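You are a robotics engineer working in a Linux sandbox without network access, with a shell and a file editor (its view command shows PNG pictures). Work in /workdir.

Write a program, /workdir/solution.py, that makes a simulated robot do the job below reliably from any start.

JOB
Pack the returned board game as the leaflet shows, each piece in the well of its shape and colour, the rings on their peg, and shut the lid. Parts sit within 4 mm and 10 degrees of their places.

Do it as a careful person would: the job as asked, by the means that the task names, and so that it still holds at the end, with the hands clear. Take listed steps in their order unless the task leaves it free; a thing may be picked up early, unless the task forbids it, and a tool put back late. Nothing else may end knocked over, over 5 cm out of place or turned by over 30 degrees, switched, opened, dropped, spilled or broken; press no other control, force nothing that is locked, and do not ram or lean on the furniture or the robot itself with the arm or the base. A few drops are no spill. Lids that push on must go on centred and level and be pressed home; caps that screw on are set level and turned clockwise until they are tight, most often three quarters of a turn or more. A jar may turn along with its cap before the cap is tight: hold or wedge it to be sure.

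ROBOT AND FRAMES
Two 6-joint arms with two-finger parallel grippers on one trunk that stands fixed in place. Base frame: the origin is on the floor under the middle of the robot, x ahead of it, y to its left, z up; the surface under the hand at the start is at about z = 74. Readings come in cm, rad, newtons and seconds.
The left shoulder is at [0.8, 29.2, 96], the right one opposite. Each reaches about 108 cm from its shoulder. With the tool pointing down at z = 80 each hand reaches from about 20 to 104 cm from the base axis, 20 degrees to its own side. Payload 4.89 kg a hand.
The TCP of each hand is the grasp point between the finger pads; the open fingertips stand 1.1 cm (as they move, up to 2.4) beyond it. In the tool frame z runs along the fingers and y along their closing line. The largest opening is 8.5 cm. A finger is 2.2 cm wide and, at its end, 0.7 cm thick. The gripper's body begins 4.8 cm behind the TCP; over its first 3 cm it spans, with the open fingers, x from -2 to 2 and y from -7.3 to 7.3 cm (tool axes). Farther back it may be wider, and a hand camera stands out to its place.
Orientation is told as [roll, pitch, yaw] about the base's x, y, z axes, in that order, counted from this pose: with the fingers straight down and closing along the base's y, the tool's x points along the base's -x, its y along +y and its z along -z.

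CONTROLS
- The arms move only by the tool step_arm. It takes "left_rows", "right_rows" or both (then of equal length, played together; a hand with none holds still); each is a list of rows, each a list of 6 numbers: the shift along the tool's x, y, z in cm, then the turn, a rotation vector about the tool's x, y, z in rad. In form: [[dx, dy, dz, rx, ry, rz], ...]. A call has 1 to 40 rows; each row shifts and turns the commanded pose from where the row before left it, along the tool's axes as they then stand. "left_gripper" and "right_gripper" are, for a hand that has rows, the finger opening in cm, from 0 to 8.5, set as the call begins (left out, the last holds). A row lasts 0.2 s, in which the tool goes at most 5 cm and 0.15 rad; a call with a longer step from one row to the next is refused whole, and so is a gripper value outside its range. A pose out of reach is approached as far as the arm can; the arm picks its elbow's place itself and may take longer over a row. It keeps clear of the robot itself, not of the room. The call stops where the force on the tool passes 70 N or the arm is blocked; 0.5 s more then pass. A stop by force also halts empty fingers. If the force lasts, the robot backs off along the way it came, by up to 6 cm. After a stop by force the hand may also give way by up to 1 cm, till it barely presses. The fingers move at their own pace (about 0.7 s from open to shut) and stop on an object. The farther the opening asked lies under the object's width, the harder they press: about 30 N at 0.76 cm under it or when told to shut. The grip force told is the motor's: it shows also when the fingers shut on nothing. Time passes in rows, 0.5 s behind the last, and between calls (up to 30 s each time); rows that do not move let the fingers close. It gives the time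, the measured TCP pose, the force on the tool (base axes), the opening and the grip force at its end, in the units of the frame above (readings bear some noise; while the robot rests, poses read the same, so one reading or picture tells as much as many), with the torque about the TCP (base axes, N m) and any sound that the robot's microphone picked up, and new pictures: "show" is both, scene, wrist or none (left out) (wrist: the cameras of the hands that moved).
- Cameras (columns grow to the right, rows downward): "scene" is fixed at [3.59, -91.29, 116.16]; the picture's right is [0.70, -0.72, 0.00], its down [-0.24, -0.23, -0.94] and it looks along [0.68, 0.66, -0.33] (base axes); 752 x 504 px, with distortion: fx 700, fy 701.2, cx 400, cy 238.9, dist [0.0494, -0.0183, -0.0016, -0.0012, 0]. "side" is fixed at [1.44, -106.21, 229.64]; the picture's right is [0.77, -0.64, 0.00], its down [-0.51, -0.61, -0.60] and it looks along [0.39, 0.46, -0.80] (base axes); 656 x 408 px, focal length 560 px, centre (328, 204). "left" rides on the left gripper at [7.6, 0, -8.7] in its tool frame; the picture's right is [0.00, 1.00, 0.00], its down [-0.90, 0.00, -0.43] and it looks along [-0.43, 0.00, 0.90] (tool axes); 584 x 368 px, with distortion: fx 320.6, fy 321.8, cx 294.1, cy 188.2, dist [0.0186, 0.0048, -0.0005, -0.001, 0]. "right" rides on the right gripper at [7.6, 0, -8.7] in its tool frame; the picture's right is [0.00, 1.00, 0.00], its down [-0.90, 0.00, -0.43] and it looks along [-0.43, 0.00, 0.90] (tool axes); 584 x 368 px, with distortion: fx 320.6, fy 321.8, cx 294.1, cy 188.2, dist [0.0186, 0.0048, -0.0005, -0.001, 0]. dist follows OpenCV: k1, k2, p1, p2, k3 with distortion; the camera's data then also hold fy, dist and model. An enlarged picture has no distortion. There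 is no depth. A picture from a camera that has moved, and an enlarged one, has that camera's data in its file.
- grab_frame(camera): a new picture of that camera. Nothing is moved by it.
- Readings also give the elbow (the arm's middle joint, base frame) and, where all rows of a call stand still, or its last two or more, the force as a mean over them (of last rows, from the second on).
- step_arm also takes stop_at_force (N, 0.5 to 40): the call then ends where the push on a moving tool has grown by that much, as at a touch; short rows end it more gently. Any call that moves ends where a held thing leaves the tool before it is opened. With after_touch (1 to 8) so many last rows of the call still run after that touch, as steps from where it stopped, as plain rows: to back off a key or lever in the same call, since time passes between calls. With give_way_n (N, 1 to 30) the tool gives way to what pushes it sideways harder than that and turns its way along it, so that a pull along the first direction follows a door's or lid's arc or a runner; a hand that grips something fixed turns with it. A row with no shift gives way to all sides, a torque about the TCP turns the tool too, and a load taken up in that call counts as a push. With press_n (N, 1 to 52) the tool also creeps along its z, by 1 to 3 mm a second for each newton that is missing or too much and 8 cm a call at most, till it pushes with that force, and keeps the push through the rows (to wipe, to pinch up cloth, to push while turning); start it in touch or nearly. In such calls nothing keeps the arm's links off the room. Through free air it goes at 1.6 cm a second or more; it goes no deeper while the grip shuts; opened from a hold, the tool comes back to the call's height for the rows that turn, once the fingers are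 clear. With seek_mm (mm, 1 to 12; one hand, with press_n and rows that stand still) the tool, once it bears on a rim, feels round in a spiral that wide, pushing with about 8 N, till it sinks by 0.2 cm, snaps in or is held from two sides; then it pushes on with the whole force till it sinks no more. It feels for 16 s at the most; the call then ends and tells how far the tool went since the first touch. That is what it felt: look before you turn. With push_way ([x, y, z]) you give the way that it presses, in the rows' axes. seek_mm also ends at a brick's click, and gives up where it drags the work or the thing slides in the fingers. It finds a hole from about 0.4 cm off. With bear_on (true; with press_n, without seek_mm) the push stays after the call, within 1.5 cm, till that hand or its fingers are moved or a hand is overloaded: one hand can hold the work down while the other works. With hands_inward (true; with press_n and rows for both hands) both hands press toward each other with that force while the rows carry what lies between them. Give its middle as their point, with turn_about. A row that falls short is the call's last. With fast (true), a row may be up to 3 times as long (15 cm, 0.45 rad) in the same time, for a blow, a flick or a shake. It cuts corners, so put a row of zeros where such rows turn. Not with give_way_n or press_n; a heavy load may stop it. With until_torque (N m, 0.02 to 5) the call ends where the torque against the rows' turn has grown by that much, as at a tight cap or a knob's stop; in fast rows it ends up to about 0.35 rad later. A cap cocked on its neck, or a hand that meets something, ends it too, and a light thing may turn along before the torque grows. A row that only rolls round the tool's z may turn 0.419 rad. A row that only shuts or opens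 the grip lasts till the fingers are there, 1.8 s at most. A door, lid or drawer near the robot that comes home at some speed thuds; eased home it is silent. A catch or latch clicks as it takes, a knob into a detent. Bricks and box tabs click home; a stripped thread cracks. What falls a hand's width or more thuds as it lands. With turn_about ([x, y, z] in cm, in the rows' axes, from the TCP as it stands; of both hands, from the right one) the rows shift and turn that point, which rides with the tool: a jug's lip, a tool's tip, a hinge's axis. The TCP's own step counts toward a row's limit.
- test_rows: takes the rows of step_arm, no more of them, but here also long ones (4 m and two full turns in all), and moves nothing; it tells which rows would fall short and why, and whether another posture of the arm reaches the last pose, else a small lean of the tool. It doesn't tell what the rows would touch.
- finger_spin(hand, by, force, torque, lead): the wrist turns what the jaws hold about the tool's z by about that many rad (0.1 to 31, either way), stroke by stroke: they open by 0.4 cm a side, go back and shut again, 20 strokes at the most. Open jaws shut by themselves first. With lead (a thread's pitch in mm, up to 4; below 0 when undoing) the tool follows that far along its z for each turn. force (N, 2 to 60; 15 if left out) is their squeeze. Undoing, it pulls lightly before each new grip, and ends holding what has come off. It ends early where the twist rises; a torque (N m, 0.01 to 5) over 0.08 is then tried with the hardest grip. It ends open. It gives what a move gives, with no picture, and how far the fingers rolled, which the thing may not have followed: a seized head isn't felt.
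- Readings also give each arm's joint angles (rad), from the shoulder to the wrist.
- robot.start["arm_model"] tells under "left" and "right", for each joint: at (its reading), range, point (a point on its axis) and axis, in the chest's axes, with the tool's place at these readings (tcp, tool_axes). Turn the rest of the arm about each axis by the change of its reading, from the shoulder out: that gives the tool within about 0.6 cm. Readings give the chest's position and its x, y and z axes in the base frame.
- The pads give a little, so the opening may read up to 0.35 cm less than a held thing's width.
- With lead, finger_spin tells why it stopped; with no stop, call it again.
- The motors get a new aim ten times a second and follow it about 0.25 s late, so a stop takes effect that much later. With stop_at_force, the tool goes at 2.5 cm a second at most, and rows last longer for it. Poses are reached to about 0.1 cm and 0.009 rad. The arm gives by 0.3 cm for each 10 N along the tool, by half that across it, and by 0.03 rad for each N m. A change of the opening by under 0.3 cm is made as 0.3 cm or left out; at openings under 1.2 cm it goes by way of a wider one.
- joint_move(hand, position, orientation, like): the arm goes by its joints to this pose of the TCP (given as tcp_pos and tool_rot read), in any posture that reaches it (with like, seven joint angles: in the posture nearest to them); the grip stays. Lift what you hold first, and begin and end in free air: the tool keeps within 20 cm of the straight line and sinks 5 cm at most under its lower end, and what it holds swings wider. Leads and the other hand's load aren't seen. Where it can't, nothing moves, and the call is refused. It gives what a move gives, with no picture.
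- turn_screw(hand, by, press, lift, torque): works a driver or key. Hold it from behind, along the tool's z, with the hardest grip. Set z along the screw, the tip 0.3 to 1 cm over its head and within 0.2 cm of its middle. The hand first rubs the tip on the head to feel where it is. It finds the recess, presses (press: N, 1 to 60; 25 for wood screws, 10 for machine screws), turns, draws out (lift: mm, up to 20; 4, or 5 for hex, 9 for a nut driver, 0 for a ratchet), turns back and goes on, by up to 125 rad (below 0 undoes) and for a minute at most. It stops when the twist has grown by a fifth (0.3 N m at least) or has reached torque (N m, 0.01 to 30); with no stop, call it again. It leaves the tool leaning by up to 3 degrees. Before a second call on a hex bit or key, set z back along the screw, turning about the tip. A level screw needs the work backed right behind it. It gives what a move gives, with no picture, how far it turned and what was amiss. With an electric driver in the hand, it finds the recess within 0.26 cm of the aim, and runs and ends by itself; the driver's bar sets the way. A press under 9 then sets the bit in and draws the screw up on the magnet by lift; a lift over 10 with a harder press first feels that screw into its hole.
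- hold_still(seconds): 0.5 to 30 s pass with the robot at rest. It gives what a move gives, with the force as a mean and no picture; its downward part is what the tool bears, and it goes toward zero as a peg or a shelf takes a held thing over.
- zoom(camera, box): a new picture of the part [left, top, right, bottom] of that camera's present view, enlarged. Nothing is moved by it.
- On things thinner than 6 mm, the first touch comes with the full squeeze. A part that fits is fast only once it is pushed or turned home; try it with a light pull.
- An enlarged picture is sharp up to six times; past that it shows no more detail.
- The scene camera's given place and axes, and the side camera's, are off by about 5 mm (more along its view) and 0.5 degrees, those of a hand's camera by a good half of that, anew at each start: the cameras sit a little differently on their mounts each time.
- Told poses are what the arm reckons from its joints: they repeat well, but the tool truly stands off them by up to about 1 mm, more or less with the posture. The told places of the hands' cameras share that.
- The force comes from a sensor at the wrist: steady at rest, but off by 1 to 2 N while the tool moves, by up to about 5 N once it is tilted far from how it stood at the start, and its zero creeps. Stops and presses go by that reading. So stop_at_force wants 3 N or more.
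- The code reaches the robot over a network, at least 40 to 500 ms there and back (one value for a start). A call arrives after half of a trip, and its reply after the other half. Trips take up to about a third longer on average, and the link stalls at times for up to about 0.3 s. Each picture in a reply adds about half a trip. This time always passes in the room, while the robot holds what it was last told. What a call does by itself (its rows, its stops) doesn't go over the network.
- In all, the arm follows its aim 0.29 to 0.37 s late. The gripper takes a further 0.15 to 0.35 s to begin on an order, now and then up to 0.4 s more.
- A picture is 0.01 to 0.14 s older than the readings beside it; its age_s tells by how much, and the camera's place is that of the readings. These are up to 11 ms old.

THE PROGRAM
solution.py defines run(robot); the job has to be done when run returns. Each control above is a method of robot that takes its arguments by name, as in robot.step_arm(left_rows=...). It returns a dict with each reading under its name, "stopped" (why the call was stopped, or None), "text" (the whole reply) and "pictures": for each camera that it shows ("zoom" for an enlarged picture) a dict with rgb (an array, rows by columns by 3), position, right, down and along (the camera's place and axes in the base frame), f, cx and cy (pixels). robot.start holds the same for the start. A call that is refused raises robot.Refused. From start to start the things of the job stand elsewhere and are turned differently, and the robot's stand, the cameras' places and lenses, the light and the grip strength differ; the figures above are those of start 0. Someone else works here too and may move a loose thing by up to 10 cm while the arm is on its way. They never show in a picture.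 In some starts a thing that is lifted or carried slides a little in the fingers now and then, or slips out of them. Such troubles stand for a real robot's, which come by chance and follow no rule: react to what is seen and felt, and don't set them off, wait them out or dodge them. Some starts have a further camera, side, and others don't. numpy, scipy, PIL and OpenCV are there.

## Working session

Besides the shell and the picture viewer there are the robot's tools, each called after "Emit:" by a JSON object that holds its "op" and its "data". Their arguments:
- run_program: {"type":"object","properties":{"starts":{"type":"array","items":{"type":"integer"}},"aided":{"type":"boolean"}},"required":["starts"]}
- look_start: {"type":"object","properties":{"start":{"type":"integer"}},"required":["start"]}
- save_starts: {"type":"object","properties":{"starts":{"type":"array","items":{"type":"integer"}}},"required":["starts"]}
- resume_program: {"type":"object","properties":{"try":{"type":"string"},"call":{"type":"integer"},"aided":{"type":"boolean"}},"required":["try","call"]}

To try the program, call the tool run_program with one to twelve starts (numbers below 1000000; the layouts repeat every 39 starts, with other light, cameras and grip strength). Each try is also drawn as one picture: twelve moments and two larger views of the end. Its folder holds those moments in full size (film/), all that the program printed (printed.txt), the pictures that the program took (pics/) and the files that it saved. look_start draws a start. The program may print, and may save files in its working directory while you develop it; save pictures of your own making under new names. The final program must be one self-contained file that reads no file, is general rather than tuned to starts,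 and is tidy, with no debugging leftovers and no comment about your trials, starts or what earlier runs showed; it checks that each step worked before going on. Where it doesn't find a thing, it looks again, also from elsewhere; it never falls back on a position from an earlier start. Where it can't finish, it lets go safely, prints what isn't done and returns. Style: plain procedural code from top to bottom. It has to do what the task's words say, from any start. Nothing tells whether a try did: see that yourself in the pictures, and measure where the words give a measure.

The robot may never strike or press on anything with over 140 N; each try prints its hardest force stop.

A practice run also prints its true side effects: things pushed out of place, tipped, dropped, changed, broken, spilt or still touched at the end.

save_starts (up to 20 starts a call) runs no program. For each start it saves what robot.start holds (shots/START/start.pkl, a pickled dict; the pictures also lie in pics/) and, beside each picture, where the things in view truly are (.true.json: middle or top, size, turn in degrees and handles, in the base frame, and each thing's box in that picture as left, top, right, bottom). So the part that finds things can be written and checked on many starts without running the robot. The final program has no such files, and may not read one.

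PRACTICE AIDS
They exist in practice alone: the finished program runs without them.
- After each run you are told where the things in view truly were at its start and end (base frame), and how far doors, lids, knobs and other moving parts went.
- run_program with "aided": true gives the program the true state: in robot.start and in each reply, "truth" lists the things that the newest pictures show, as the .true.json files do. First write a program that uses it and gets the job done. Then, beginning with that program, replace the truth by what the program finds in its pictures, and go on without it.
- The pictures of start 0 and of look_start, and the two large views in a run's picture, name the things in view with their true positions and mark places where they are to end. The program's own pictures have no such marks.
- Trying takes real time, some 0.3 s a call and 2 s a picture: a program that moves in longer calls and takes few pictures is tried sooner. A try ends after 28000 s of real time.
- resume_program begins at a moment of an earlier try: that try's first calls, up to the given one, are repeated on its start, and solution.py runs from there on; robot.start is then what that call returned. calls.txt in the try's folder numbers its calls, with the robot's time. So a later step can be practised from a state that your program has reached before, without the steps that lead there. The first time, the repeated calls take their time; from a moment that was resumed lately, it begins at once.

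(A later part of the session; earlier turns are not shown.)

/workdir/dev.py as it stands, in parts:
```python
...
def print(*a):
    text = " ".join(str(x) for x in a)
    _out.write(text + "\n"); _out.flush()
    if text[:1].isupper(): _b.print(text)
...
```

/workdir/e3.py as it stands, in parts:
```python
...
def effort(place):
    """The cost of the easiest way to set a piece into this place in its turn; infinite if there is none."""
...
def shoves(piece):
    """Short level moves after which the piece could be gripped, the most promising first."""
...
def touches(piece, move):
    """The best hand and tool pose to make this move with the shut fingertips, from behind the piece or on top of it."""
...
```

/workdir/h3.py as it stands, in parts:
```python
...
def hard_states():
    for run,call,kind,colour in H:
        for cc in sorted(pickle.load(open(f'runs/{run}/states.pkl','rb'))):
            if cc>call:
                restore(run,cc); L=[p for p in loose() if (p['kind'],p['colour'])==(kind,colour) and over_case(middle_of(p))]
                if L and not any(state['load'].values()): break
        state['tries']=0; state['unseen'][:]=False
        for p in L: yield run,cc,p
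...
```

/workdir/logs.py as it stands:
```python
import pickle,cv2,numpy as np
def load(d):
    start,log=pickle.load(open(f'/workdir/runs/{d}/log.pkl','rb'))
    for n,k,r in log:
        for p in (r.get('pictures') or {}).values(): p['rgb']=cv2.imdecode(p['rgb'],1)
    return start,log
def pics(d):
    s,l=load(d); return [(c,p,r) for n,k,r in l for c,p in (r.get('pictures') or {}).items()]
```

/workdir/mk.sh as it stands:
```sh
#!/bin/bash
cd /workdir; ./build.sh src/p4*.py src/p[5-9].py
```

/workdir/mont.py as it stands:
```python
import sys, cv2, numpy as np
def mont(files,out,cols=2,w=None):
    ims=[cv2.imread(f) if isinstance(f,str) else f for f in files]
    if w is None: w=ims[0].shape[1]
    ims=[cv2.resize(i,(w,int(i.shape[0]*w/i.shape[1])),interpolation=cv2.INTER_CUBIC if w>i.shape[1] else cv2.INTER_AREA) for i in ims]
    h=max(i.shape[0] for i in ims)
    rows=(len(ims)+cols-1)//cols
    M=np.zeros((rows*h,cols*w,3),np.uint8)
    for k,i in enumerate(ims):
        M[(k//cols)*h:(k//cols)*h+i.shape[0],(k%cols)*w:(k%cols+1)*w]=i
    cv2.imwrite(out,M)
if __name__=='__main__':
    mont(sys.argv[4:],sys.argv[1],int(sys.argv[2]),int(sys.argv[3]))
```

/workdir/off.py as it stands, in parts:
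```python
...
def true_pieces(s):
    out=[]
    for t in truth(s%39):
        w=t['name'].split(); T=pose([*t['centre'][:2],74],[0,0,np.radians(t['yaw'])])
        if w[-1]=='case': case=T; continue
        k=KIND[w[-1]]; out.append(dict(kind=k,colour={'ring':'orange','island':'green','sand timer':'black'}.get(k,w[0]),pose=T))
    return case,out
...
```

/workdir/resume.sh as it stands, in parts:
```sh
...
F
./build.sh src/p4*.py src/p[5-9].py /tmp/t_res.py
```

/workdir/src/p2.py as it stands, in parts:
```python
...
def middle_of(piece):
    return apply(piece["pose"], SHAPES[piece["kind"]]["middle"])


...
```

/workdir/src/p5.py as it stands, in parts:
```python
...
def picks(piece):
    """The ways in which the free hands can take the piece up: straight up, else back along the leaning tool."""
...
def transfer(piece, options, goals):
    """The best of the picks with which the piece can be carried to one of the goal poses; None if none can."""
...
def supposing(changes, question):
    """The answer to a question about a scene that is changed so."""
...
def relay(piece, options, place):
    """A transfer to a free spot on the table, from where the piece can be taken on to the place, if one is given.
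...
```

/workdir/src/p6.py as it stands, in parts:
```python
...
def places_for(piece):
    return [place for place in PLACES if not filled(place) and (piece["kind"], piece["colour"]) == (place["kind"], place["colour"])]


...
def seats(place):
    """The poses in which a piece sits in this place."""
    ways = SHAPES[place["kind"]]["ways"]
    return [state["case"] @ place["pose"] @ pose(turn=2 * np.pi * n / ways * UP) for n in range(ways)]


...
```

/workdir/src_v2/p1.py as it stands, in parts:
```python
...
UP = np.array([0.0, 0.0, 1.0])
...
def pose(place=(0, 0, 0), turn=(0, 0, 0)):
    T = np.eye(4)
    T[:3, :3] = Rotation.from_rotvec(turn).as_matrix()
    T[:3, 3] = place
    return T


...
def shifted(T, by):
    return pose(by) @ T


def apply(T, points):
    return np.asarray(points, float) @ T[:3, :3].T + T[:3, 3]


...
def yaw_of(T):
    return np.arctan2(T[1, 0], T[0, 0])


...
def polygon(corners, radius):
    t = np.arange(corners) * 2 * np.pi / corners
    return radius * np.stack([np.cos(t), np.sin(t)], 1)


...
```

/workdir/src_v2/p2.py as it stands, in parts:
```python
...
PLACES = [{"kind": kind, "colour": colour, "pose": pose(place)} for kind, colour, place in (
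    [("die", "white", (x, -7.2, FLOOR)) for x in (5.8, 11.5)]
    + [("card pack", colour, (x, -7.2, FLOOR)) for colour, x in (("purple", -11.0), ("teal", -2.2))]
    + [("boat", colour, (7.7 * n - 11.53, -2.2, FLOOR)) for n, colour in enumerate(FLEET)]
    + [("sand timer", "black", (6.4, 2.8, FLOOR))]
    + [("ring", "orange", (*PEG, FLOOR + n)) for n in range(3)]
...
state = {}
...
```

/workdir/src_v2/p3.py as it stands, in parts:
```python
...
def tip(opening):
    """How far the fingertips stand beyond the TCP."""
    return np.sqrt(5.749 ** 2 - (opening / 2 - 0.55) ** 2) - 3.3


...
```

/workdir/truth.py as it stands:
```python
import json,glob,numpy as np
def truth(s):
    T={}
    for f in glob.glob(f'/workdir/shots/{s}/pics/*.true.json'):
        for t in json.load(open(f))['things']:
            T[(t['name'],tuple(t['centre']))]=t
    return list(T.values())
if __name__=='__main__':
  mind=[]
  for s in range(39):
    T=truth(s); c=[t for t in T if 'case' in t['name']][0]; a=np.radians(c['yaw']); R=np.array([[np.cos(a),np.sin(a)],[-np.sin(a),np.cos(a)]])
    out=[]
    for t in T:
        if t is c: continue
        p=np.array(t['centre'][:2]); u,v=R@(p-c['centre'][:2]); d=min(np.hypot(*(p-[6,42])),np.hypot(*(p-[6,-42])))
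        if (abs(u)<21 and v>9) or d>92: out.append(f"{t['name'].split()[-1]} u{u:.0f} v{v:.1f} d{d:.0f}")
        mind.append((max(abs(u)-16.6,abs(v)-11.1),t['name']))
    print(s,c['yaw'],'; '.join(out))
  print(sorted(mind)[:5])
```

```bash
cd /workdir && cat src/p8.py src/p8b.py src/p9.py; cat build.sh; cat dev.py
```

```text
# ---------------------------------------------------------------- the lid

CAGE, AJAR = 7.0, 0.2


def cage(hold, angle, depth=2.0):
    """The tool pose with an end of the lid loosely between the fingers, which reach so deep past its farther edge.

    A hold is the end, the distance from the hinge, the tool's lean and its swing, and the way round of the fingers.
    """
    end, along, lean, swing, flip = hold
    lid = lid_pose(angle)
    z = (state["case"] @ pose(turn=swing * UP))[:3, 0] * -end * np.sin(lean) - UP * np.cos(lean)
    inward = unit(z - lid[:3, 1] * (z @ lid[:3, 1]))
    y = -end * np.cross(inward, lid[:3, 1])
    sine, cosine = -inward @ lid[:3, 2], y @ lid[:3, 2]
    tips = apply(lid, (end * OUTER[2, 0], -along, LID_TOP * (sine < 0))) + depth * inward
    tips += y * np.copysign(LID_TOP + depth * abs(sine), sine) / cosine / 2
    return frame(flip * y, z, tips - tip(CAGE) * z)


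def lid_holds():
    """The hands and holds that can lead the open lid down till it is ajar, the best first."""
    holds = grid((-1, 1), (19.5, 16, 12), (0.96, 0.8), (0, -0.35, 0.35, -0.7, 0.7), (-1, 1))
    found = []
    for hand in HANDS:
        gaps = clearance(hand, np.array([cage(hold, state["open"], -3) for hold in holds]), CAGE, obstacles(hand))
        plays, yaws = [], []
        for angle in np.linspace(state["open"], AJAR, 10):
            tools = np.array([cage(hold, angle) for hold in holds])
            gaps = np.minimum(gaps, supposing({"lid": angle}, lambda: clearance(hand, tools, CAGE, obstacles(hand))))
            plays.append(links(hand, tools)[1])
            yaws.append(stances_of(hand, tools)[:, 5])
        costs = -0.3 * holds[:, 1] - 5 * holds[:, 2] + 2 * abs(holds[:, 3]) - 0.5 * np.min(plays, 0).clip(max=6)
        good = (gaps > 0.15) & (abs(np.diff(yaws, axis=0)).max(0) < 1)
        found += [(cost, hand, hold) for cost, hold in zip(costs[good], holds[good])]
    return [(hand, hold) for _, hand, hold in sorted(found, key=lambda entry: entry[0])]


def swing_lid(hand, hold, start, end):
    shares = (1 - np.cos(np.linspace(0, np.pi, 39))) / 2
    return play_rows(hand, [cage(hold, start + (end - start) * share) for share in shares[1:]], stop_at_force=18)


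def lower_lid(hand, hold):
    """Take the open lid between the fingers and lead it down till it is ajar. Tells whether it is seen to be so."""
    if not go(hand, cage(hold, state["lid"], -3), CAGE):
        return False
    if not feel(hand, cage(hold, state["lid"]), 0.5, 8):
        let_go_of_lid(hand)
        return False
    if swing_lid(hand, hold, state["lid"], AJAR):
        view = picture(hand)
        support = measure_lid([view], [AJAR - 0.04])[1]
        inside = refine([view], state["case"], case_marks, (0.3, 0.3, 0, 0, 0, 0.01), (0.5, 0.3, 0.2, 0.12))[2]
        print("   ajar", round(support, 2), round(inside, 2))  # DEV
        if support > inside:
            state["lid"], state["lid holders"] = AJAR, {hand: tool(hand)}
            return True
    raise_lid(hand, hold)
    return False


def raise_lid(hand, hold):
    """Lead the lid back till it rests open, and let go of it."""
    now = min(np.arange(AJAR, state["open"], 0.01), key=lambda angle: apart(cage(hold, angle), tool(hand))[0])
    state["lid holders"] = {hand: tool(hand)}
    go(other(hand), home(other(hand)))
    swing_lid(hand, hold, now, state["open"])
    let_go_of_lid(hand)


def let_go_of_lid(hand):
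    """Draw the fingers off the open lid, and see where it and the case stand."""
    glide(hand, tool(hand) @ pose(-6 * UP))
    state["lid"], state["lid holders"] = state["open"], {}
    views = close_views(apply(state["case"], (0, 5, 2)), apply(lid_pose(state["open"]), LID), 1)
    for view in views:
        follow_case(view)
    angle, support = measure_lid(views, state["open"] - np.array([0, 0.1, 0.2]))
    print("   raised", round(np.degrees(angle), 1), round(np.degrees(state["open"]), 1), round(support, 2))  # DEV
    if support > 0.5 and not state["case lost"]:
        state["lid"] = angle


def clear_behind(place):
    """One hand holds the lid low, while the other brings out what the open lid hides or bars."""
    behind = state["cells"][state["unseen"] & (norm(state["cells"] - apply(state["case"], (0, 19, 1)), axis=1) < 24)
                            & (apply(inv(state["case"]), state["cells"])[:, 1] > 14)]
    stuck = [piece for piece in loose() if not picks(piece)]
    if any(over_case(middle_of(piece)) for piece in loose(place)):
        return False
    best = 0, None, None
    for hand, hold in {(hand, *hold[[0, 3, 4]]): (hand, hold) for hand, hold in lid_holds()[::-1]}.values():
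        scene = {"lid": AJAR, "lid holders": {hand: cage(hold, AJAR)}}
        merit = sum(supposing(scene, lambda: min(len(picks(piece)), 30) ** 0.3) * (5 if piece["kind"] == place["kind"] else 1)
                    for piece in stuck)
        if not loose(place) and len(behind):
            merit += 5 * supposing(scene, lambda: min(len(vantages(behind.mean(0), behind)), 30) ** 0.3)
        best = max(best, (merit * (1 + hold[1] / 200), hand, hold), key=lambda entry: entry[0])
    _, hand, hold = best
    print("   behind", len(stuck), len(behind), best)  # DEV
    if not hand or not lower_lid(hand, hold):
        return False
    view = view_from(vantages(behind.mean(0), behind)) if len(behind) else None
    if view:
        notice(view)
    for _ in range(10):
        search(place)
        stuck = supposing({"lid": state["open"], "lid holders": {}}, lambda: [piece for piece in loose() if not picks(piece)])
        plans = ((piece, wanted, relay(piece, picks(piece), wanted)) for piece in stuck for wanted in places_for(piece)[:1])
        piece, wanted, plan = next((entry for entry in plans if entry[2]), (None, None, None))
        if not plan:
            break
        if take(piece, plan):
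            deliver(plan, wanted)
    raise_lid(hand, hold)
    return True


def ease_home(hand, hold):
    """Slide the lower fingertip down past the wall's edge, so that it bears the lid till the gap has closed."""
    end, along, _, _, flip = hold
    T = cage(hold, AJAR)
    ends = apply(inv(T) @ lid_pose(0), [(end * OUTER[2, 0], -along + aside, 0) for aside in (-5, 5)])
    edge = np.array([ends[0] + (ends[1] - ends[0]) * (x - ends[0, 0]) / (ends[1] - ends[0])[0] for x in (-1.1, 1.1)])
    _, y, z = edge[edge[:, 2].argmin()] + 0.2 * UP
    last = T @ pose((0, y + flip * (CAGE / 2 - 0.6), z - tip(CAGE)))
    return (feel(hand, T @ pose((z - tip(CAGE)) * UP), 0.2, 12) and feel(hand, last, 0.1, 12)
            and glide(hand, last @ pose(-4 * UP)))


def lid_is_shut():
    """Touch the lid near its front edge, and tell by the height whether it is shut."""
    tools = tools_at([[*apply(state["case"], (x, y, WALL + LID_TOP + tip(0) + 2)), 0, 0, yaw]
                      for y in (-8, -2) for x in (0, -11, 11) for yaw in (0, np.pi / 2)])
    choices = [(hand, T) for hand in HANDS for T in tools[clearance(hand, tools, 0, obstacles(hand)) > 1]]
    for hand, T in sorted(choices, key=lambda choice: apart(tool(choice[0]), home(choice[0]))[0] < 2)[:3]:
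        if go(hand, shifted(T, 3 * UP), 0):
            feel(hand, shifted(T, -2.6 * UP), 0.2, 4)
            gap = tool(hand)[2, 3] - (T[2, 3] - 2)
            print("   gap", gap)  # DEV
            glide(hand, shifted(T, 6 * UP))
            return abs(gap) < 0.4
    return False


def shut_lid():
    for attempt in range(4):
        if state["case lost"]:
            seek_case()
        holds = lid_holds()
        if not holds:
            break
        hand, hold = holds[4 * attempt % len(holds)]
        print("   lid", hand, hold)  # DEV
        if lower_lid(hand, hold):
            state["lid"], state["lid holders"] = 0.0, {}
            ease_home(hand, hold)
            return lid_is_shut()
        print("LID failed", state["reading"]["stopped"])  # DEV
    return False


# ---------------------------------------------------------------- making room

WALL_PINCHES = [(np.eye(3)[axis], 0.55, (x, y, 2.4), 0.6, 0) for axis, x, y in
                [(0, end * 16.33, y) for end in (-1, 1) for y in (-6, 0, 6)] + [(1, x, -10.83) for x in (-10, 0, 10)]]


def effort(place):
    """The cost of the easiest way to set a piece into this place in its turn; infinite if there is none."""
    before = itertools.takewhile(lambda earlier: earlier is not place, PLACES)
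    seated = [{**earlier, "pose": state["case"] @ earlier["pose"]} for earlier in before]
    T = state["case"] @ place["pose"]
    holds, widths, costs = map(np.array, zip(*grasps(T, SHAPES[place["kind"]]["pinches"])))
    return min((costs + stroke_costs(hand, T @ holds, (widths + SNUG).round(1), UP * (CARRY - T[2, 3]),
                                     supposing({"pieces": seated}, lambda: obstacles(hand)))).min() for hand in HANDS)


def draw_case(place):
    """Where no hand can reach this place, draw the case a little nearer by its wall, and turn it a little."""
    def efforts(T, places):
        return supposing({"case": T}, lambda: sum(min(effort(place), 30) for place in places))

    start = state["case"]
    if efforts(start, [place]) < 8:
        return False
    goals = [shifted(state["first case"] @ pose(turn=yaw * UP), (*shift, 0))
             for yaw in np.linspace(-0.38, 0.38, 5) for shift in polygon(12, 4.0)[4:9]]
    goals = [T for T in goals if efforts(T, [place]) < 8]
    if not goals:
        return False
    goal = min(goals, key=lambda T: efforts(T, [place for place in PLACES if not filled(place)]))
    way = [shifted(start @ pose(turn=share * turn_of(inv(start) @ goal)), share * (goal - start)[:3, 3])
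           for share in (1 - np.cos(np.linspace(0, np.pi, 30))) / 2]
    swept = solid(np.vstack([apply(T, prism(rectangle(33.2, 27) + [0, 2.4], -9, 9)) for T in way[::7]]))
    print("   draw", (goal - start)[:2, 3].round(1), turn_of(inv(start) @ goal).round(2))  # DEV
    for piece in loose():
        if outside(swept, body_of(piece)["corners"]).min() < 1.5:
            barred = state["unseen"] | (outside(swept, state["cells"]) < 7)
            plan = supposing({"unseen": barred}, lambda: relay(piece, picks(piece), None))
            if plan and take(piece, plan):
                deliver(plan, places_for(piece)[0])
    holds, _, costs = map(np.array, zip(*grasps(start, WALL_PINCHES)))
    costs = {hand: costs + sum(stroke_costs(hand, T @ holds, np.full(len(holds), 2.2), 6 * UP,
                                            supposing({"case": T}, lambda: obstacles(hand)))
                               for T in (start, goal)) for hand in HANDS}
    hand = min(HANDS, key=lambda hand: costs[hand].min())
    hold = holds[costs[hand].argmin()]
    print("   hold", hand, hold[:3, 3].round(1), round(costs[hand].min(), 1))  # DEV
    if costs[hand].min() == np.inf or not go(hand, shifted(start @ hold, 6 * UP), 2.2):
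        return False
    if feel(hand, start @ hold, 0.4):
        set_fingers(hand, 0)
        play_rows(hand, [T @ hold for T in way], stop_at_force=20)
        move_case(min(way, key=lambda T: apart(T @ hold, tool(hand))[0]))
        set_fingers(hand, 2.2)
    glide(hand, shifted(tool(hand), 6 * UP), 2)
    seek_case()
    return True


def set_aside(place):
    """Put a neighbour on the table that keeps the fingers from a piece for this place."""
    for piece in loose(place):
        near = [known for known in state["pieces"] if 0 < norm(middle_of(known) - middle_of(piece)) < 9
                and not (known["place"] and known["kind"] == "ring")]
        gains = [supposing({"pieces": [kept for kept in state["pieces"] if kept is not known]}, lambda: len(picks(piece)))
                 - 2 * len(picks(piece)) for known in near]
        print("   aside", [known["kind"] for known in near], gains)  # DEV
        for neighbour in [near[n] for n in np.argsort(gains)[::-1] if gains[n] > 2]:
            plan = relay(neighbour, picks(neighbour), None)
            if plan and take(neighbour, plan):
                deliver(plan, places_for(neighbour)[0])
                examine_again(piece)
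                return True
    return False


def shoves(piece):
    """Short level moves after which the piece could be gripped, the most promising first."""
    points = apply(piece["pose"], SHAPES[piece["kind"]]["skin"][:, :3])

    def sunk(bodies, move):
        return np.any([outside(body, points + move) < -0.1 for body in bodies], 0).mean()

    found = []
    for way in prism(polygon(12, 1), 0) @ state["case"][:3, :3].T:
        lengths = list(itertools.takewhile(
            lambda length: sunk(things(piece), length * way) < sunk(things(piece), 0) + 0.04, np.arange(0.5, 3.1, 0.5)))
        if len(lengths) > 1:
            move = lengths[-1] * way
            moved = {**piece, "pose": shifted(piece["pose"], move)}
            pieces = [moved if known is piece else known for known in state["pieces"]]
            merit = min(supposing({"pieces": pieces}, lambda: len(picks(moved))), 100) ** 0.3
            found.append((merit - 12 * sunk(case_bodies(TRAY), move) + state["dice"].random(), move))
    return [move for _, move in sorted(found, key=lambda entry: -entry[0])]


def touches(piece, move):
    """The best hand and tool pose to make this move with the shut fingertips, from behind the piece or on top of it."""
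    skin, T = SHAPES[piece["kind"]]["skin"], piece["pose"]
    points, normals = apply(T, skin[:, :3]), skin[:, 3:] @ T[:3, :3].T
    merits = normals @ (0.6 * UP - unit(move)) - 0.4 * abs((points - middle_of(piece)) @ np.cross(unit(move), UP))
    chosen = state["dice"].permutation(np.flatnonzero((merits > 0.3) & (normals[:, 2] > -0.1)))[:30]
    turned = tools_at(grid([0], [0], [0], (-0.5, 0, 0.5), (-0.5, 0, 0.5), np.arange(12) * np.pi / 6))
    ends = prism(rectangle(2.2, 1.4), tip(0)) @ turned[:, :3, :3].transpose(0, 2, 1)
    tools = np.tile(turned, (len(chosen), 1, 1, 1))
    for n, poses in zip(chosen, tools):
        shares = np.exp(-8 * ends @ normals[n])[..., None]
        poses[:, :3, 3] = points[n] + 0.25 * normals[n] - (shares * ends).sum(1) / shares.sum(1)
    tools, best = tools.reshape(-1, 4, 4), (np.inf, None, None)
    for hand in free_hands() if len(chosen) else ():
        shut, own = np.zeros(len(tools)), 3 * (1 + tools[:, 2, 2]) - 5 * np.repeat(merits[chosen], len(turned))
        costs = own + stroke_costs(hand, tools, shut, 6 * UP, obstacles(hand))
        for share in (0.5, 1):
            costs += stroke_costs(hand, pose(share * move) @ tools, shut, 6 * UP, obstacles(hand, piece)) / 2
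        best = min(best, (costs.min(), hand, tools[costs.argmin()]), key=lambda entry: entry[0])
    return best[1:]


def nudge(place):
    """Push or draw a piece that can't be gripped where it lies to a spot where it can."""
    for piece in loose(place):
        for move in shoves(piece)[:4]:
            hand, T = touches(piece, move)
            if hand and go(hand, shifted(T, 6 * UP), 0):
                free = feel(hand, shifted(T, 1.5 * UP), 0.5) and feel(hand, shifted(T, -0.5 * UP), 0.15, 4)
                T = tool(hand)
                push = {"stop_at_force": 6} if free else {"press_n": 4, "push_way": (-T[2, :3]).tolist()}
                play_rows(hand, [shifted(T, share * move) for share in np.linspace(0.1, 1.1, 11)], **push)
                print("   nudge", hand, free, (move @ state["case"][:3, :3]).round(1), ((tool(hand) - T)[:3, 3] @ state["case"][:3, :3]).round(1), str(state["reading"]["stopped"])[:40])  # DEV
                glide(hand, shifted(tool(hand), 6 * UP), 2)
                examine_again(piece)
                return True
    return False


# ---------------------------------------------------------------- the job

def look_closer(place):
    pieces = loose(place)
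    for piece in pieces:
        examine_again(piece)
    return bool(pieces)


def look_in_case(place):
    return not loose(place) and any(examine(place["kind"], place["colour"], apply(state["case"], (x, 0, 0)))
                                    for x in (-8, 8))


def look_everywhere(place):
    if loose(place):
        return False
    state["unseen"][:] = True
    state["last seen"].setdefault(place["colour"], state["case"][:3, 3])
    return True


def pack(place):
    """Bring a piece into this place. Where none is found or none can be brought, try the remedies in turn."""
    print(place["colour"], place["kind"], state["reading"]["time_s"])  # DEV
    remedies = [draw_case, clear_behind, look_closer, nudge, set_aside, nudge, look_in_case, look_everywhere] * 2
    for state["tries"] in range(18):
        if state["case lost"]:
            seek_case()
        if filled(place) or not remedies:
            break
        piece, plan = best_plan(place) if search(place) else (None, None)
        if plan and take(piece, plan):
            deliver(plan, place)
        if not plan:
            print("   no plan", [(piece["pose"][:2, 3].round(), round(piece["score"], 2)) for piece in loose(place)])  # DEV
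        while not plan and remedies and not remedies.pop(0)(place):
            pass


def check_case():
    """Look at the packed case from several sides, and make sure of every piece in it."""
    views = close_views(apply(state["case"], (0, 0, 5)), apply(state["case"], prism(grown(INNER, -3), 3)), 3)
    for view in views:
        follow_case(view)
    for piece in [piece for piece in state["pieces"] if piece["place"]]:
        covered = sum(len(piece_marks(piece["kind"], things(piece))(view, piece["pose"])) for view in views) < 25
        if not covered:
            check_seat(piece, views)


def run(robot):
    state.update(robot=robot, reading=robot.start, pieces=[], scenery=[], tint={}, lid=np.radians(115), tries=0,
                 mount={hand: np.eye(4) for hand in HANDS}, load=dict.fromkeys(HANDS), dice=np.random.default_rng(0))
    state.update({"lid holders": {}, "last seen": {}, "case lost": False})
    if not survey():
        print("Not done: the case was not found.")
        return
    print(len(state["pieces"]), "pieces")  # DEV
    for _ in range(3):
        for place in PLACES:
            if not filled(place):
                pack(place)
        check_case()
        if all(map(filled, PLACES)):
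            break
    missing = [place for place in PLACES if not filled(place)]
    for place in missing:
        print(f"Not done: the {place['colour']} {place['kind']} is not in its place.")
    if missing or not shut_lid():
        print("Not done: the lid is not shut.")
    for hand in HANDS:
        go(hand, home(hand))
#!/bin/bash
# joins the parts and the recorder; DROPS = share of test drops
cd /workdir; cat src/p1.py src/p2.py src/p3.py "$@" dev.py | sed "s/DROP = DROPS/DROP = ${DROPS:-0}/; s/^BUDGET = 1000/BUDGET = ${BUDGET:-1000}/" > solution.py; python3 -m py_compile solution.py; python3 -m pyflakes solution.py 2>/dev/null


# ---- development recorder
import pickle as _pickle, traceback as _tb, time as _time, builtins as _b
_run = run
BUDGET = 1000
_out = open("dev.txt", "w")
def print(*a):
    text = " ".join(str(x) for x in a)
    _out.write(text + "\n"); _out.flush()
    if text[:1].isupper(): _b.print(text)
class _Recorder:
    def __init__(s, robot): s._r = robot; s.start = robot.start; s.Refused = robot.Refused; s.t0 = _time.time(); s.log = []; s.states = {}
    def __getattr__(s, name):
        f = getattr(s._r, name)
        def call(**k):
            if len(s.log) > BUDGET or _time.time() - s.t0 > BUDGET * 2.6: raise RuntimeError("budget")
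            r = f(**k); q = dict(r)
            if "heard" in r["text"]: _out.write(f"  <call {len(s.log)}: {[x for x in r['text'].splitlines() if 'heard' in x]}>\n")
            if r.get("stopped") and "as much as was asked" not in r["stopped"]: _out.write(f"  <call {len(s.log)}: {r['stopped'][:90]}>\n")
            if q.get("pictures"):
                q["pictures"] = {c: {a: (cv2.imencode(".png", b)[1] if a == "rgb" else b) for a, b in p.items()} for c, p in q["pictures"].items()}
                _out.write(f"  [picture at call {len(s.log)}, t {r.get('time_s')}]\n")
                s.states[len(s.log)] = _pickle.dumps({a: b for a, b in state.items() if a not in ("robot", "reading", "fits")})
            s.log.append((name, k, q)); return r
        return call
def run(robot):
    r = _Recorder(robot); t = _time.time()
    try: _run(r)
    except Exception: print("CRASH", "budget" if "budget" in _tb.format_exc()[-30:] else _tb.format_exc()[-700:])
    print("Took", round(_time.time() - t), "s real,", len(r.log), "calls")
    _pickle.dump((robot.start, r.log), open("log.pkl", "wb")); _pickle.dump(r.states, open("states.pkl", "wb"))

DROP = DROPS
_deliver, _dropped = deliver, set()
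def deliver(plan, place):
    rng = np.random.default_rng(int(state["case"][0, 3] * 1000) + len(state["robot"].log))
    hand = plan["hand"]; piece = state["load"][hand]
    if id(place) not in _dropped and sits_in(place, plan["goal"]) and holding(hand):
        _dropped.add(id(place))
        if rng.random() < DROP:
            for _ in range(8):
                goal = shifted(raised(piece, plan["goal"]) @ piece["grasp"], (*rng.normal(size=2) * 2.5, 0))
                if over_case(goal[:3, 3]) and clearance(hand, goal[None], 4.0, obstacles(hand, piece))[0] > 0.5:
                    go(hand, goal); print("   TESTDROP"); set_fingers(hand, plan["width"] + 1.0); break
    return _deliver(plan, place)
```

```bash
cd /workdir && sed -i 's#src/p\[5-9\].py#src/p5.py src/p6.py src/p7.py src/p8.py src/p8b.py src/p9.py#' mk.sh resume.sh && ./mk.sh; grep -n "^def " solution.py | wc -l; cat off.py; cat h3.py; cat hard.py; cat c9.py; ls runs | tail -30
```

```text
159
import sys,glob,time
from logs import *
from mont import mont
from truth import truth
for f in sorted(glob.glob('/workdir/src/p*.py')): exec(compile(open(f).read(),f,'exec'))
np.set_printoptions(precision=2,suppress=True,linewidth=200)
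KIND={'die':'die','pack':'card pack','boat':'boat','timer':'sand timer','ring':'ring','tile':'island'}
def true_pieces(s):
    out=[]
    for t in truth(s%39):
        w=t['name'].split(); T=pose([*t['centre'][:2],74],[0,0,np.radians(t['yaw'])])
        if w[-1]=='case': case=T; continue
        k=KIND[w[-1]]; out.append(dict(kind=k,colour={'ring':'orange','island':'green','sand timer':'black'}.get(k,w[0]),pose=T))
    return case,out
def survey_views(d):
    state.update(mount={h:np.eye(4) for h in HANDS},scenery=[],pieces=[]); state['lid holders']={}; V=[]
    for c,p,r in pics(d):
        state['reading']=r; V.append(view_of(p,c))
    state['tint']={h:table_tint([v for v in V if v['hand']==h]) for h in HANDS}
    return V
S12=[1, 2, 6, 7, 9, 11, 17, 23, 30, 33, 34, 38]
def draw_body(im,v,b,col=(255,0,255),k=1):
    h=cv2.convexHull(np.float32(project(v,b['corners']))); cv2.polylines(im,[np.int32(((h+.5)*k-.5)*16)],True,col,1,cv2.LINE_AA,4)
def draw_pts(im,v,Q,col=(0,0,255),k=1):
    for q in project(v,Q): cv2.circle(im,tuple(np.int32(((q+.5)*k-.5)*16)),14,col,-1,cv2.LINE_AA,4)
def bgr(v,k=1): return cv2.resize(np.ascontiguousarray(v['lens']['rgb'][...,::-1]),None,fx=k,fy=k,interpolation=cv2.INTER_CUBIC)
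class _R: pass
def restore(d,call,cache={}):
    if d not in cache: cache[d]=load(d),pickle.load(open(f'/workdir/runs/{d}/states.pkl','rb'))
    (start,log),S=cache[d]; state.clear(); state.update(pickle.loads(S[call])); r=log[call][2]; state['reading']=r; state.setdefault('lid holders',{}); state.setdefault('tries',0); state.setdefault('dice',np.random.default_rng(0))
    state['robot']=_R(); state['robot'].start=start
    for p in state['pieces']:
        if p['place']: p['place']=[q for q in PLACES if np.allclose(q['pose'],p['place']['pose'])][0]
    h=list(r['pictures'])[0]; return view_of(r['pictures'][h],h)
def drawn(v,k=2,case=True):
    im=bgr(v,k)
    if case and 'case' in state:
        m=case_marks(v,state['case'])
        if len(m): draw_pts(im,v,apply(state['case'],m[:,:3]),(0,255,255),k)
    for p in state['pieces']:
        m=piece_marks(p['kind'],[])(v,p['pose'])
        if len(m): draw_pts(im,v,apply(p['pose'],m[:,:3]),(255,0,255),k)
    return im
exec(open('hard.py').read().split("if __name__")[0])
H=[('016_start9',771,'beacon','yellow'),('016_start12',429,'ring','orange'),('016_start12',759,'beacon','green'),('016_start13',131,'boat','red'),
('016_start14',379,'ring','orange'),('016_start14',460,'island','green'),('016_start15',403,'island','green'),('016_start15',639,'beacon','yellow'),('016_start19',329,'ring','orange'),('016_start20',117,'die','white')]
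def hard_states():
    for run,call,kind,colour in H:
        for cc in sorted(pickle.load(open(f'runs/{run}/states.pkl','rb'))):
            if cc>call:
                restore(run,cc); L=[p for p in loose() if (p['kind'],p['colour'])==(kind,colour) and over_case(middle_of(p))]
                if L and not any(state['load'].values()): break
        state['tries']=0; state['unseen'][:]=False
        for p in L: yield run,cc,p
if __name__=='__main__':
  for run,cc,p in hard_states():
    t=time.time(); n=len(picks(p)); t=time.time()-t
    res=[]
    for q in state['pieces']:
        if q is not p and norm(middle_of(q)-middle_of(p))<8:
            k=supposing({'pieces':[x for x in state['pieces'] if x is not q]},lambda:len(picks(p)))
            if k>n: res.append((q['kind'],k,len(picks(q))))
    sh=[]
    for d in polygon(8,2.0):
        T=state['case']@pose((*d,0))@inv(state['case'])@p['pose']; m={**p,'pose':T}
        tall=things(p); gap=min(outside(b,apply(T,SHAPES[p['kind']]['skin'][:,:3])).min() for b in tall)
        if gap>-0.5:
            sh.append((d.round().tolist(),round(gap,1),supposing({'pieces':[m if x is p else x for x in state['pieces']]},lambda:len(picks(m)))))
    print(run,cc,p['kind'],apply(inv(state['case']),middle_of(p)).round(1),'picks',n,round(t,1),'\n   remove',res,'\n   shift',sh,flush=True)
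exec(open('off.py').read())
import re
# (run, kind, colour, nth "no plan")
def find_calls(run,pat):
    pic=None;out=[]
    for l in open(f'runs/{run}/dev.txt'):
        m=re.match(r'  \[picture at call (\d+)',l)
        if m: pic=int(m[1])
        if re.search(pat,l): out.append((pic,l.strip()))
    return out
CASES=[('016_start9',771,'beacon','yellow'),('016_start12',429,'ring','orange'),('016_start12',None,'beacon','green'),('016_start13',131,'boat','red'),
('016_start14',379,'ring','orange'),('016_start14',460,'island','green'),('016_start15',None,'island','green'),('016_start15',None,'beacon','yellow'),('016_start15',None,'beacon','blue'),
('016_start19',None,'ring','orange'),('016_start20',None,'die','white'),('016_start20',None,'sand timer','black')]
def next_pic(run,call):
    S=pickle.load(open(f'runs/{run}/states.pkl','rb')); return min(c for c in S if c>call)
if __name__=='__main__':
    ims=[]
    for run,call,kind,colour in CASES:
        if call is None:
            nop=find_calls(run,'no plan'); ex=find_calls(run,f'examine {kind} {colour}')
            call=[c for c,_ in ex if any(c==p for p,_ in nop)][0] if kind!='sand timer' else ex[1][0]
        line=[l for c,l in find_calls(run,f'examine {kind} {colour}') if c==call][-1]
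        at=np.float64(re.findall(r'\[([^\]]*)\]',line)[-1].split())
        v=restore(run,call); q=project(v,apply(state['case'],at[None]))[0]
        im=bgr(v,3); x,y=np.int32(q*3); im=cv2.copyMakeBorder(im,300,300,300,300,0)[y+300-190:y+300+190,x+300-230:x+300+230].copy()
        cv2.putText(im,f'{run[4:]} {call} {kind}',(5,20),0,0.6,(0,255,255),2); ims.append(im); print(run,call,kind,colour,at)
    mont(ims,'v/a.png',4,None)
exec(open('off.py').read())
def well_ok(place):
    p=dict(kind=place['kind'],pose=seats(place)[0]); G=grasps(p); best=np.inf
    for h in HANDS:
        tools=p['pose']@np.array([g for g,_,_ in G]); op=np.array([w+SNUG for _,w,_ in G]).round(1)
        c=stroke_costs(h,tools,op,np.tile(UP*5.7,(len(G),1)),obstacles(h))+[c for _,_,c in G]; best=min(best,c.min())
    return best
if __name__=='__main__':
  for s in map(int,sys.argv[1:]):
    state['case'],P=true_pieces(s); state.update({'tries':0,'dice':np.random.default_rng(0),'lid':np.radians(115),'open':np.radians(115),'lid holders':{},'scenery':[],'pieces':[]}); state['reading']=pickle.load(open(f'shots/{s}/start.pkl','rb'))
    bad=[]
    for n,pl in enumerate(PLACES):
        c=well_ok(pl)
        if c>6: bad.append((n,round(c,1)))
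        state['pieces'].append(dict(kind=pl['kind'],pose=seats(pl)[0]))
    state['pieces']=P; H=lid_holds(); far=[]
    for p in P:
        if not picks(p):
            n=max([len(supposing({'lid':0.25,'lid holders':{h:cage(x,0.25)}},lambda:picks(p))) for h,x in {(h,x[0],x[4]):(h,x) for h,x in H[::-1]}.values()]+[0])
            far.append((p['kind'],p['pose'][:2,3].round().tolist(),n))
    print(s,state['case'][:2,3],round(np.degrees(yaw_of(state['case']))),len(H),bad,far,flush=True)
008_start6
008_start7
008_start9
009_start0
010_start0
011_start0
012_start0
013_start1
013_start10
013_start2
013_start5
013_start7
013_start8
014_start1
014_start2
014_start3
014_start4
014_start5
014_start6
014_start7
014_start8
015_start2
016_start12
016_start13
016_start14
016_start15
016_start16
016_start19
016_start20
016_start9
```

```bash
cd /workdir && cat > h6.py <<'E'
exec(open('h3.py').read().split("if __name__")[0].replace("hard.py').read().split(\"","") if 0 else "exec(open('hard.py').read().split('if __name__')[0])")
src=open('h3.py').read(); exec(src[src.index('H=['):src.rindex("if __name__")])
for run,cc,p in hard_states():
    state.setdefault('first case',state['case'])
    place=places_for(p)[0]
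    t=time.time(); O=picks(p); a=transfer(p,O,seats(place)); r=None if a else relay(p,O,place); t1=time.time()-t
    print(run,cc,p['kind'],apply(inv(state['case']),middle_of(p)).round(1),'tilt',round(np.degrees(np.arccos(min(1,p['pose'][2,2])))),'picks',len(O),'direct',bool(a),'relay',bool(r),round(t1,1),'s',flush=True)
    if a or r: continue
    t=time.time(); M=shoves(p); t2=time.time()-t
    for m in M[:4]:
        t=time.time(); h,T=touches(p,m)
        print('    shove',(m@state['case'][:3,:3]).round(1),h,None if T is None else (apply(inv(state['case']),apply(T,(0,0,tip(0)))).round(1),round(np.degrees(np.arccos(-T[2,2])))),round(t2,1),round(time.time()-t,1),flush=True)
    near=[k for k in state['pieces'] if 0<norm(middle_of(k)-middle_of(p))<9]
    print('    aside',[(k['kind'],supposing({'pieces':[x for x in state['pieces'] if x is not k]},lambda:len(picks(p)))) for k in near],flush=True)
E
export OMP_NUM_THREADS=1; timeout 560 python3 h6.py
```

```text
016_start9 795 beacon [14.7  8.2  1.6] tilt 90 picks 0 direct False relay False 0.6 s
    shove [-3.  0.  0.] left (array([16.2,  9.2,  3.2]), 29) 3.0 4.7
    shove [-0. -3.  0.] left (array([15.3,  9.7,  2.8]), 0) 3.0 4.2/workdir/h6.py:12: RuntimeWarning: invalid value encountered in arccos
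  print('    shove',(m@state['case'][:3,:3]).round(1),h,None if T is None else (apply(inv(state['case']),apply(T,(0,0,tip(0)))).round(1),round(np.degrees(np.arccos(-T[2,2])))),round(t2,1),round(time.time()-t,1),flush=True)
Traceback (most recent call last):
  File "/workdir/h6.py", line 12, in <module>
    print('    shove',(m@state['case'][:3,:3]).round(1),h,None if T is None else (apply(inv(state['case']),apply(T,(0,0,tip(0)))).round(1),round(np.degrees(np.arccos(-T[2,2])))),round(t2,1),round(time.time()-t,1),flush=True)
                                                                                                                                           ~~~~~^^^^^^^^^^^^^^^^^^^^^^^^^^^^^^^^
ValueError: cannot convert float NaN to integer
```

```bash
cd /workdir && cat > c10.py <<'E'
exec(open('off.py').read())
for s in map(int,sys.argv[1:]):
    state['case'],P=true_pieces(s); state.update({'tries':0,'dice':np.random.default_rng(0),'lid':np.radians(115),'open':np.radians(115),'lid holders':{},'scenery':[],'pieces':P}); state['reading']=pickle.load(open(f'shots/{s}/start.pkl','rb'))
    t=time.time(); E=np.array([effort(p) for p in PLACES])
    print(s,state['case'][:2,3],round(np.degrees(yaw_of(state['case']))),E.round(1),round(time.time()-t,1),flush=True)
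    if E.max()>8:
        place=PLACES[np.flatnonzero(E>8)[0]]
        def efforts(T, places): return supposing({"case": T}, lambda: sum(min(effort(place), 30) for place in places))
        for yaw in np.linspace(-.38,.38,5):
            print(round(yaw,2),[(round(efforts(T,[place]),1),round(efforts(T,PLACES),1)) for T in [shifted(state['case']@pose(turn=yaw*UP),(*sh,0)) for sh in polygon(12,4.0)[4:9]]],flush=True)
E
export OMP_NUM_THREADS=1; timeout 560 python3 c10.py 11 23 0 21 33
```

```text
11 [ 91.  -12.7] 175 [0.  0.  3.5 0.5 inf inf 0.  0.  0.  0.2 0.1 0.1 inf inf 2.3 inf 3.6 0.9 0.6] 1.3
-0.38 [(30, np.float64(116.3)), (30, np.float64(83.9)), (30, np.float64(110.6)), (30, np.float64(155.7)), (30, np.float64(158.3))]
-0.19 [(30, np.float64(115.4)), (30, np.float64(107.9)), (30, np.float64(100.9)), (30, np.float64(103.0)), (30, np.float64(129.6))]
0.0 [(30, np.float64(108.4)), (30, np.float64(99.0)), (30, np.float64(96.4)), (30, np.float64(95.7)), (30, np.float64(97.0))]
0.19 [(30, np.float64(101.2)), (30, np.float64(96.1)), (30, np.float64(72.3)), (30, np.float64(45.4)), (30, np.float64(69.9))]
0.38 [(30, np.float64(47.5)), (np.float64(2.6), np.float64(13.9)), (np.float64(1.1), np.float64(9.3)), (np.float64(1.1), np.float64(9.1)), (np.float64(1.9), np.float64(10.8))]
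23 [80.8 -0.6] -86 [0.  0.  0.  0.  0.  0.  0.  0.  0.  0.  0.  0.  0.  0.  0.  0.  0.1 0.1 0.1] 1.6
0 [ 71.5 -15. ] -90 [0. 0. 0. 0. 0. 0. 0. 0. 0. 0. 0. 0. 0. 0. 0. 0. 0. 0. 0.] 1.7
21 [78.1 -5.5] -89 [0.  0.  0.  0.  0.  0.  0.  0.  0.  0.  0.  0.  0.  0.  0.  0.  0.1 0.  0. ] 1.6
33 [81.5  5. ] -90 [0.  0.  0.  0.  0.  0.  0.  0.  0.  0.  0.  0.  0.  0.  0.  0.  0.  0.1 0.2] 1.5
```

```bash
cd /workdir && sed -i 's/np.arccos(-T\[2,2\])/np.arccos(min(1,-T[2,2]))/' h6.py && export OMP_NUM_THREADS=1; timeout 570 python3 h6.py
```

```text
016_start9 795 beacon [14.7  8.2  1.6] tilt 90 picks 0 direct False relay False 0.6 s
    shove [-3.  0.  0.] left (array([16.2,  9.2,  3.2]), 29) 3.1 4.4
    shove [-0. -3.  0.] left (array([15.3,  9.7,  2.8]), 0) 3.1 4.0
    shove [-1.3 -0.7  0. ] left (array([16.2,  9.1,  2.8]), 0) 3.1 4.2
    shove [-1.3  0.7  0. ] left (array([16.7,  8. ,  2.8]), 0) 3.1 4.1
    aside [('ring', 0), ('ring', 0), ('ring', 0)]
016_start12 431 ring [10.2  1.   1.7] tilt 21 picks 0 direct False relay False 0.7 s
    shove [-1.2  2.2  0. ] right (array([11.5,  0.4,  3.4]), 41) 5.5 1.6
    shove [-1.5  0.   0. ] right (array([13.3,  1.2,  2.5]), 0) 5.5 1.1
    shove [0. 1. 0.] left (array([9.6, 0.4, 2.9]), 29) 5.5 2.7
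    shove [3. 0. 0.] right (array([9. , 1.1, 2.6]), 0) 5.5 2.8
    aside [('boat', 0), ('sand timer', 0), ('die', 0), ('boat', 0), ('ring', 0)]
016_start12 784 beacon [-0.9 -4.5  1.7] tilt 92 picks 0 direct False relay False 0.5 s
    shove [-3.  0.  0.] left (array([ 1.9, -4.4,  3. ]), 29) 3.4 2.3
    shove [-1.3 -0.7  0. ] left (array([-0.2, -3.3,  3. ]), 0) 3.4 2.3
    shove [ 1.3 -0.7  0. ] left (array([-1.1, -3.3,  3.1]), 0) 3.4 2.2
    shove [3. 0. 0.] left (array([-4.2, -4.1,  3.4]), 29) 3.4 2.4
    aside [('die', 0), ('boat', 0), ('card pack', 6), ('boat', 0), ('island', 0), ('island', 0)]
016_start13 154 boat [-13.5  -4.9   2.2] tilt 34 picks 0 direct False relay False 0.1 s
    shove [3. 0. 0.] left (array([-16.4,  -4.2,   3.4]), 0) 0.7 2.1
    shove [2.6 1.5 0. ] left (array([-17. ,  -4.8,   3.1]), 0) 0.7 1.7
    shove [1.5 2.6 0. ] left (array([-15.4,  -6. ,   4.2]), 29) 0.7 2.0
    shove [0. 3. 0.] left (array([-15.5,  -5.9,   4.2]), 29) 0.7 2.1
    aside [('card pack', 0)]
016_start14 396 ring [9.1 1.1 1.6] tilt 15 picks 0 direct False relay False 0.8 s
    shove [ 1.5 -0.   0. ] left (array([8.8, 0.3, 3. ]), 29) 3.9 1.6
    shove [ 1.3 -0.8  0. ] left (array([9. , 1.1, 3.1]), 29) 3.9 1.3
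    shove [-0.  1.  0.] right (array([9.7, 1.3, 2.7]), 29) 3.9 2.6
    shove [-0.7 -1.3  0. ] left (array([10.9,  2.5,  2.9]), 41) 3.9 2.6
    aside [('boat', 0), ('die', 0), ('ring', 1), ('sand timer', 14), ('die', 0), ('boat', 2), ('ring', 0)]
016_start14 479 island [-9.4  1.2  2.6] tilt 140 picks 0 direct False relay False 0.2 s
    shove [0.7 1.3 0. ] left (array([-11.8,  -1.2,   3.7]), 0) 2.8 2.6
    shove [0.9 0.5 0. ] left (array([-12.4,   0.1,   3.3]), 0) 2.8 1.9
    shove [-0.   1.5  0. ] left (array([-8.4, -1.4,  3.2]), 0) 2.8 3.0
    shove [-0.9 -0.5  0. ] left (array([-8.6,  0.2,  4. ]), 0) 2.8 2.8
    aside [('island', 39), ('island', 0), ('boat', 0), ('card pack', 0), ('boat', 71)]
016_start15 405 island [-7.   7.8  2.2] tilt 179 picks 91 direct False relay True 0.8 s
016_start15 665 beacon [2.4 8.5 2.2] tilt 140 picks 0 direct False relay False 0.5 s
    shove [ 1.5 -2.6  0. ] right (array([ 1.6, 10.2,  4.6]), 0) 4.1 2.7
    shove [ 2.6 -1.5  0. ] right (array([ 0.7, 10.5,  4.2]), 0) 4.1 2.4
    shove [3. 0. 0.] right (array([ 1. , 10.1,  4.5]), 0) 4.1 2.2
    shove [1.7 1.  0. ] right (array([2.6, 6.7, 3.5]), 0) 4.1 2.2
    aside [('sand timer', 0), ('beacon', 74)]
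016_start19 356 ring [14.   7.9  1.2] tilt 169 picks 0 direct False relay False 1.6 s
    shove [-1.7  1.   0. ] right (array([14. ,  7. ,  2.6]), 29) 13.2 2.5
    shove [-0.8 -1.3  0. ] right (array([13.6,  8.7,  2. ]), 0) 13.2 3.4
    shove [-0.  -1.5  0. ] right (array([13. ,  8.4,  2.4]), 29) 13.2 3.4
    shove [ 0.5 -0.9  0. ] left (array([12.1,  9.1,  2.3]), 41) 13.2 3.7
    aside [('ring', 0), ('ring', 0)]
016_start20 129 die [14.2 -7.9  1.8] tilt 34 picks 96 direct True relay False 0.4 s
```

```bash
cd /workdir && BUDGET=1100 ./mk.sh; grep -n "^DROP\|^BUDGET" solution.py
```

```text
2050:BUDGET = 1100
2078:DROP = 0
```

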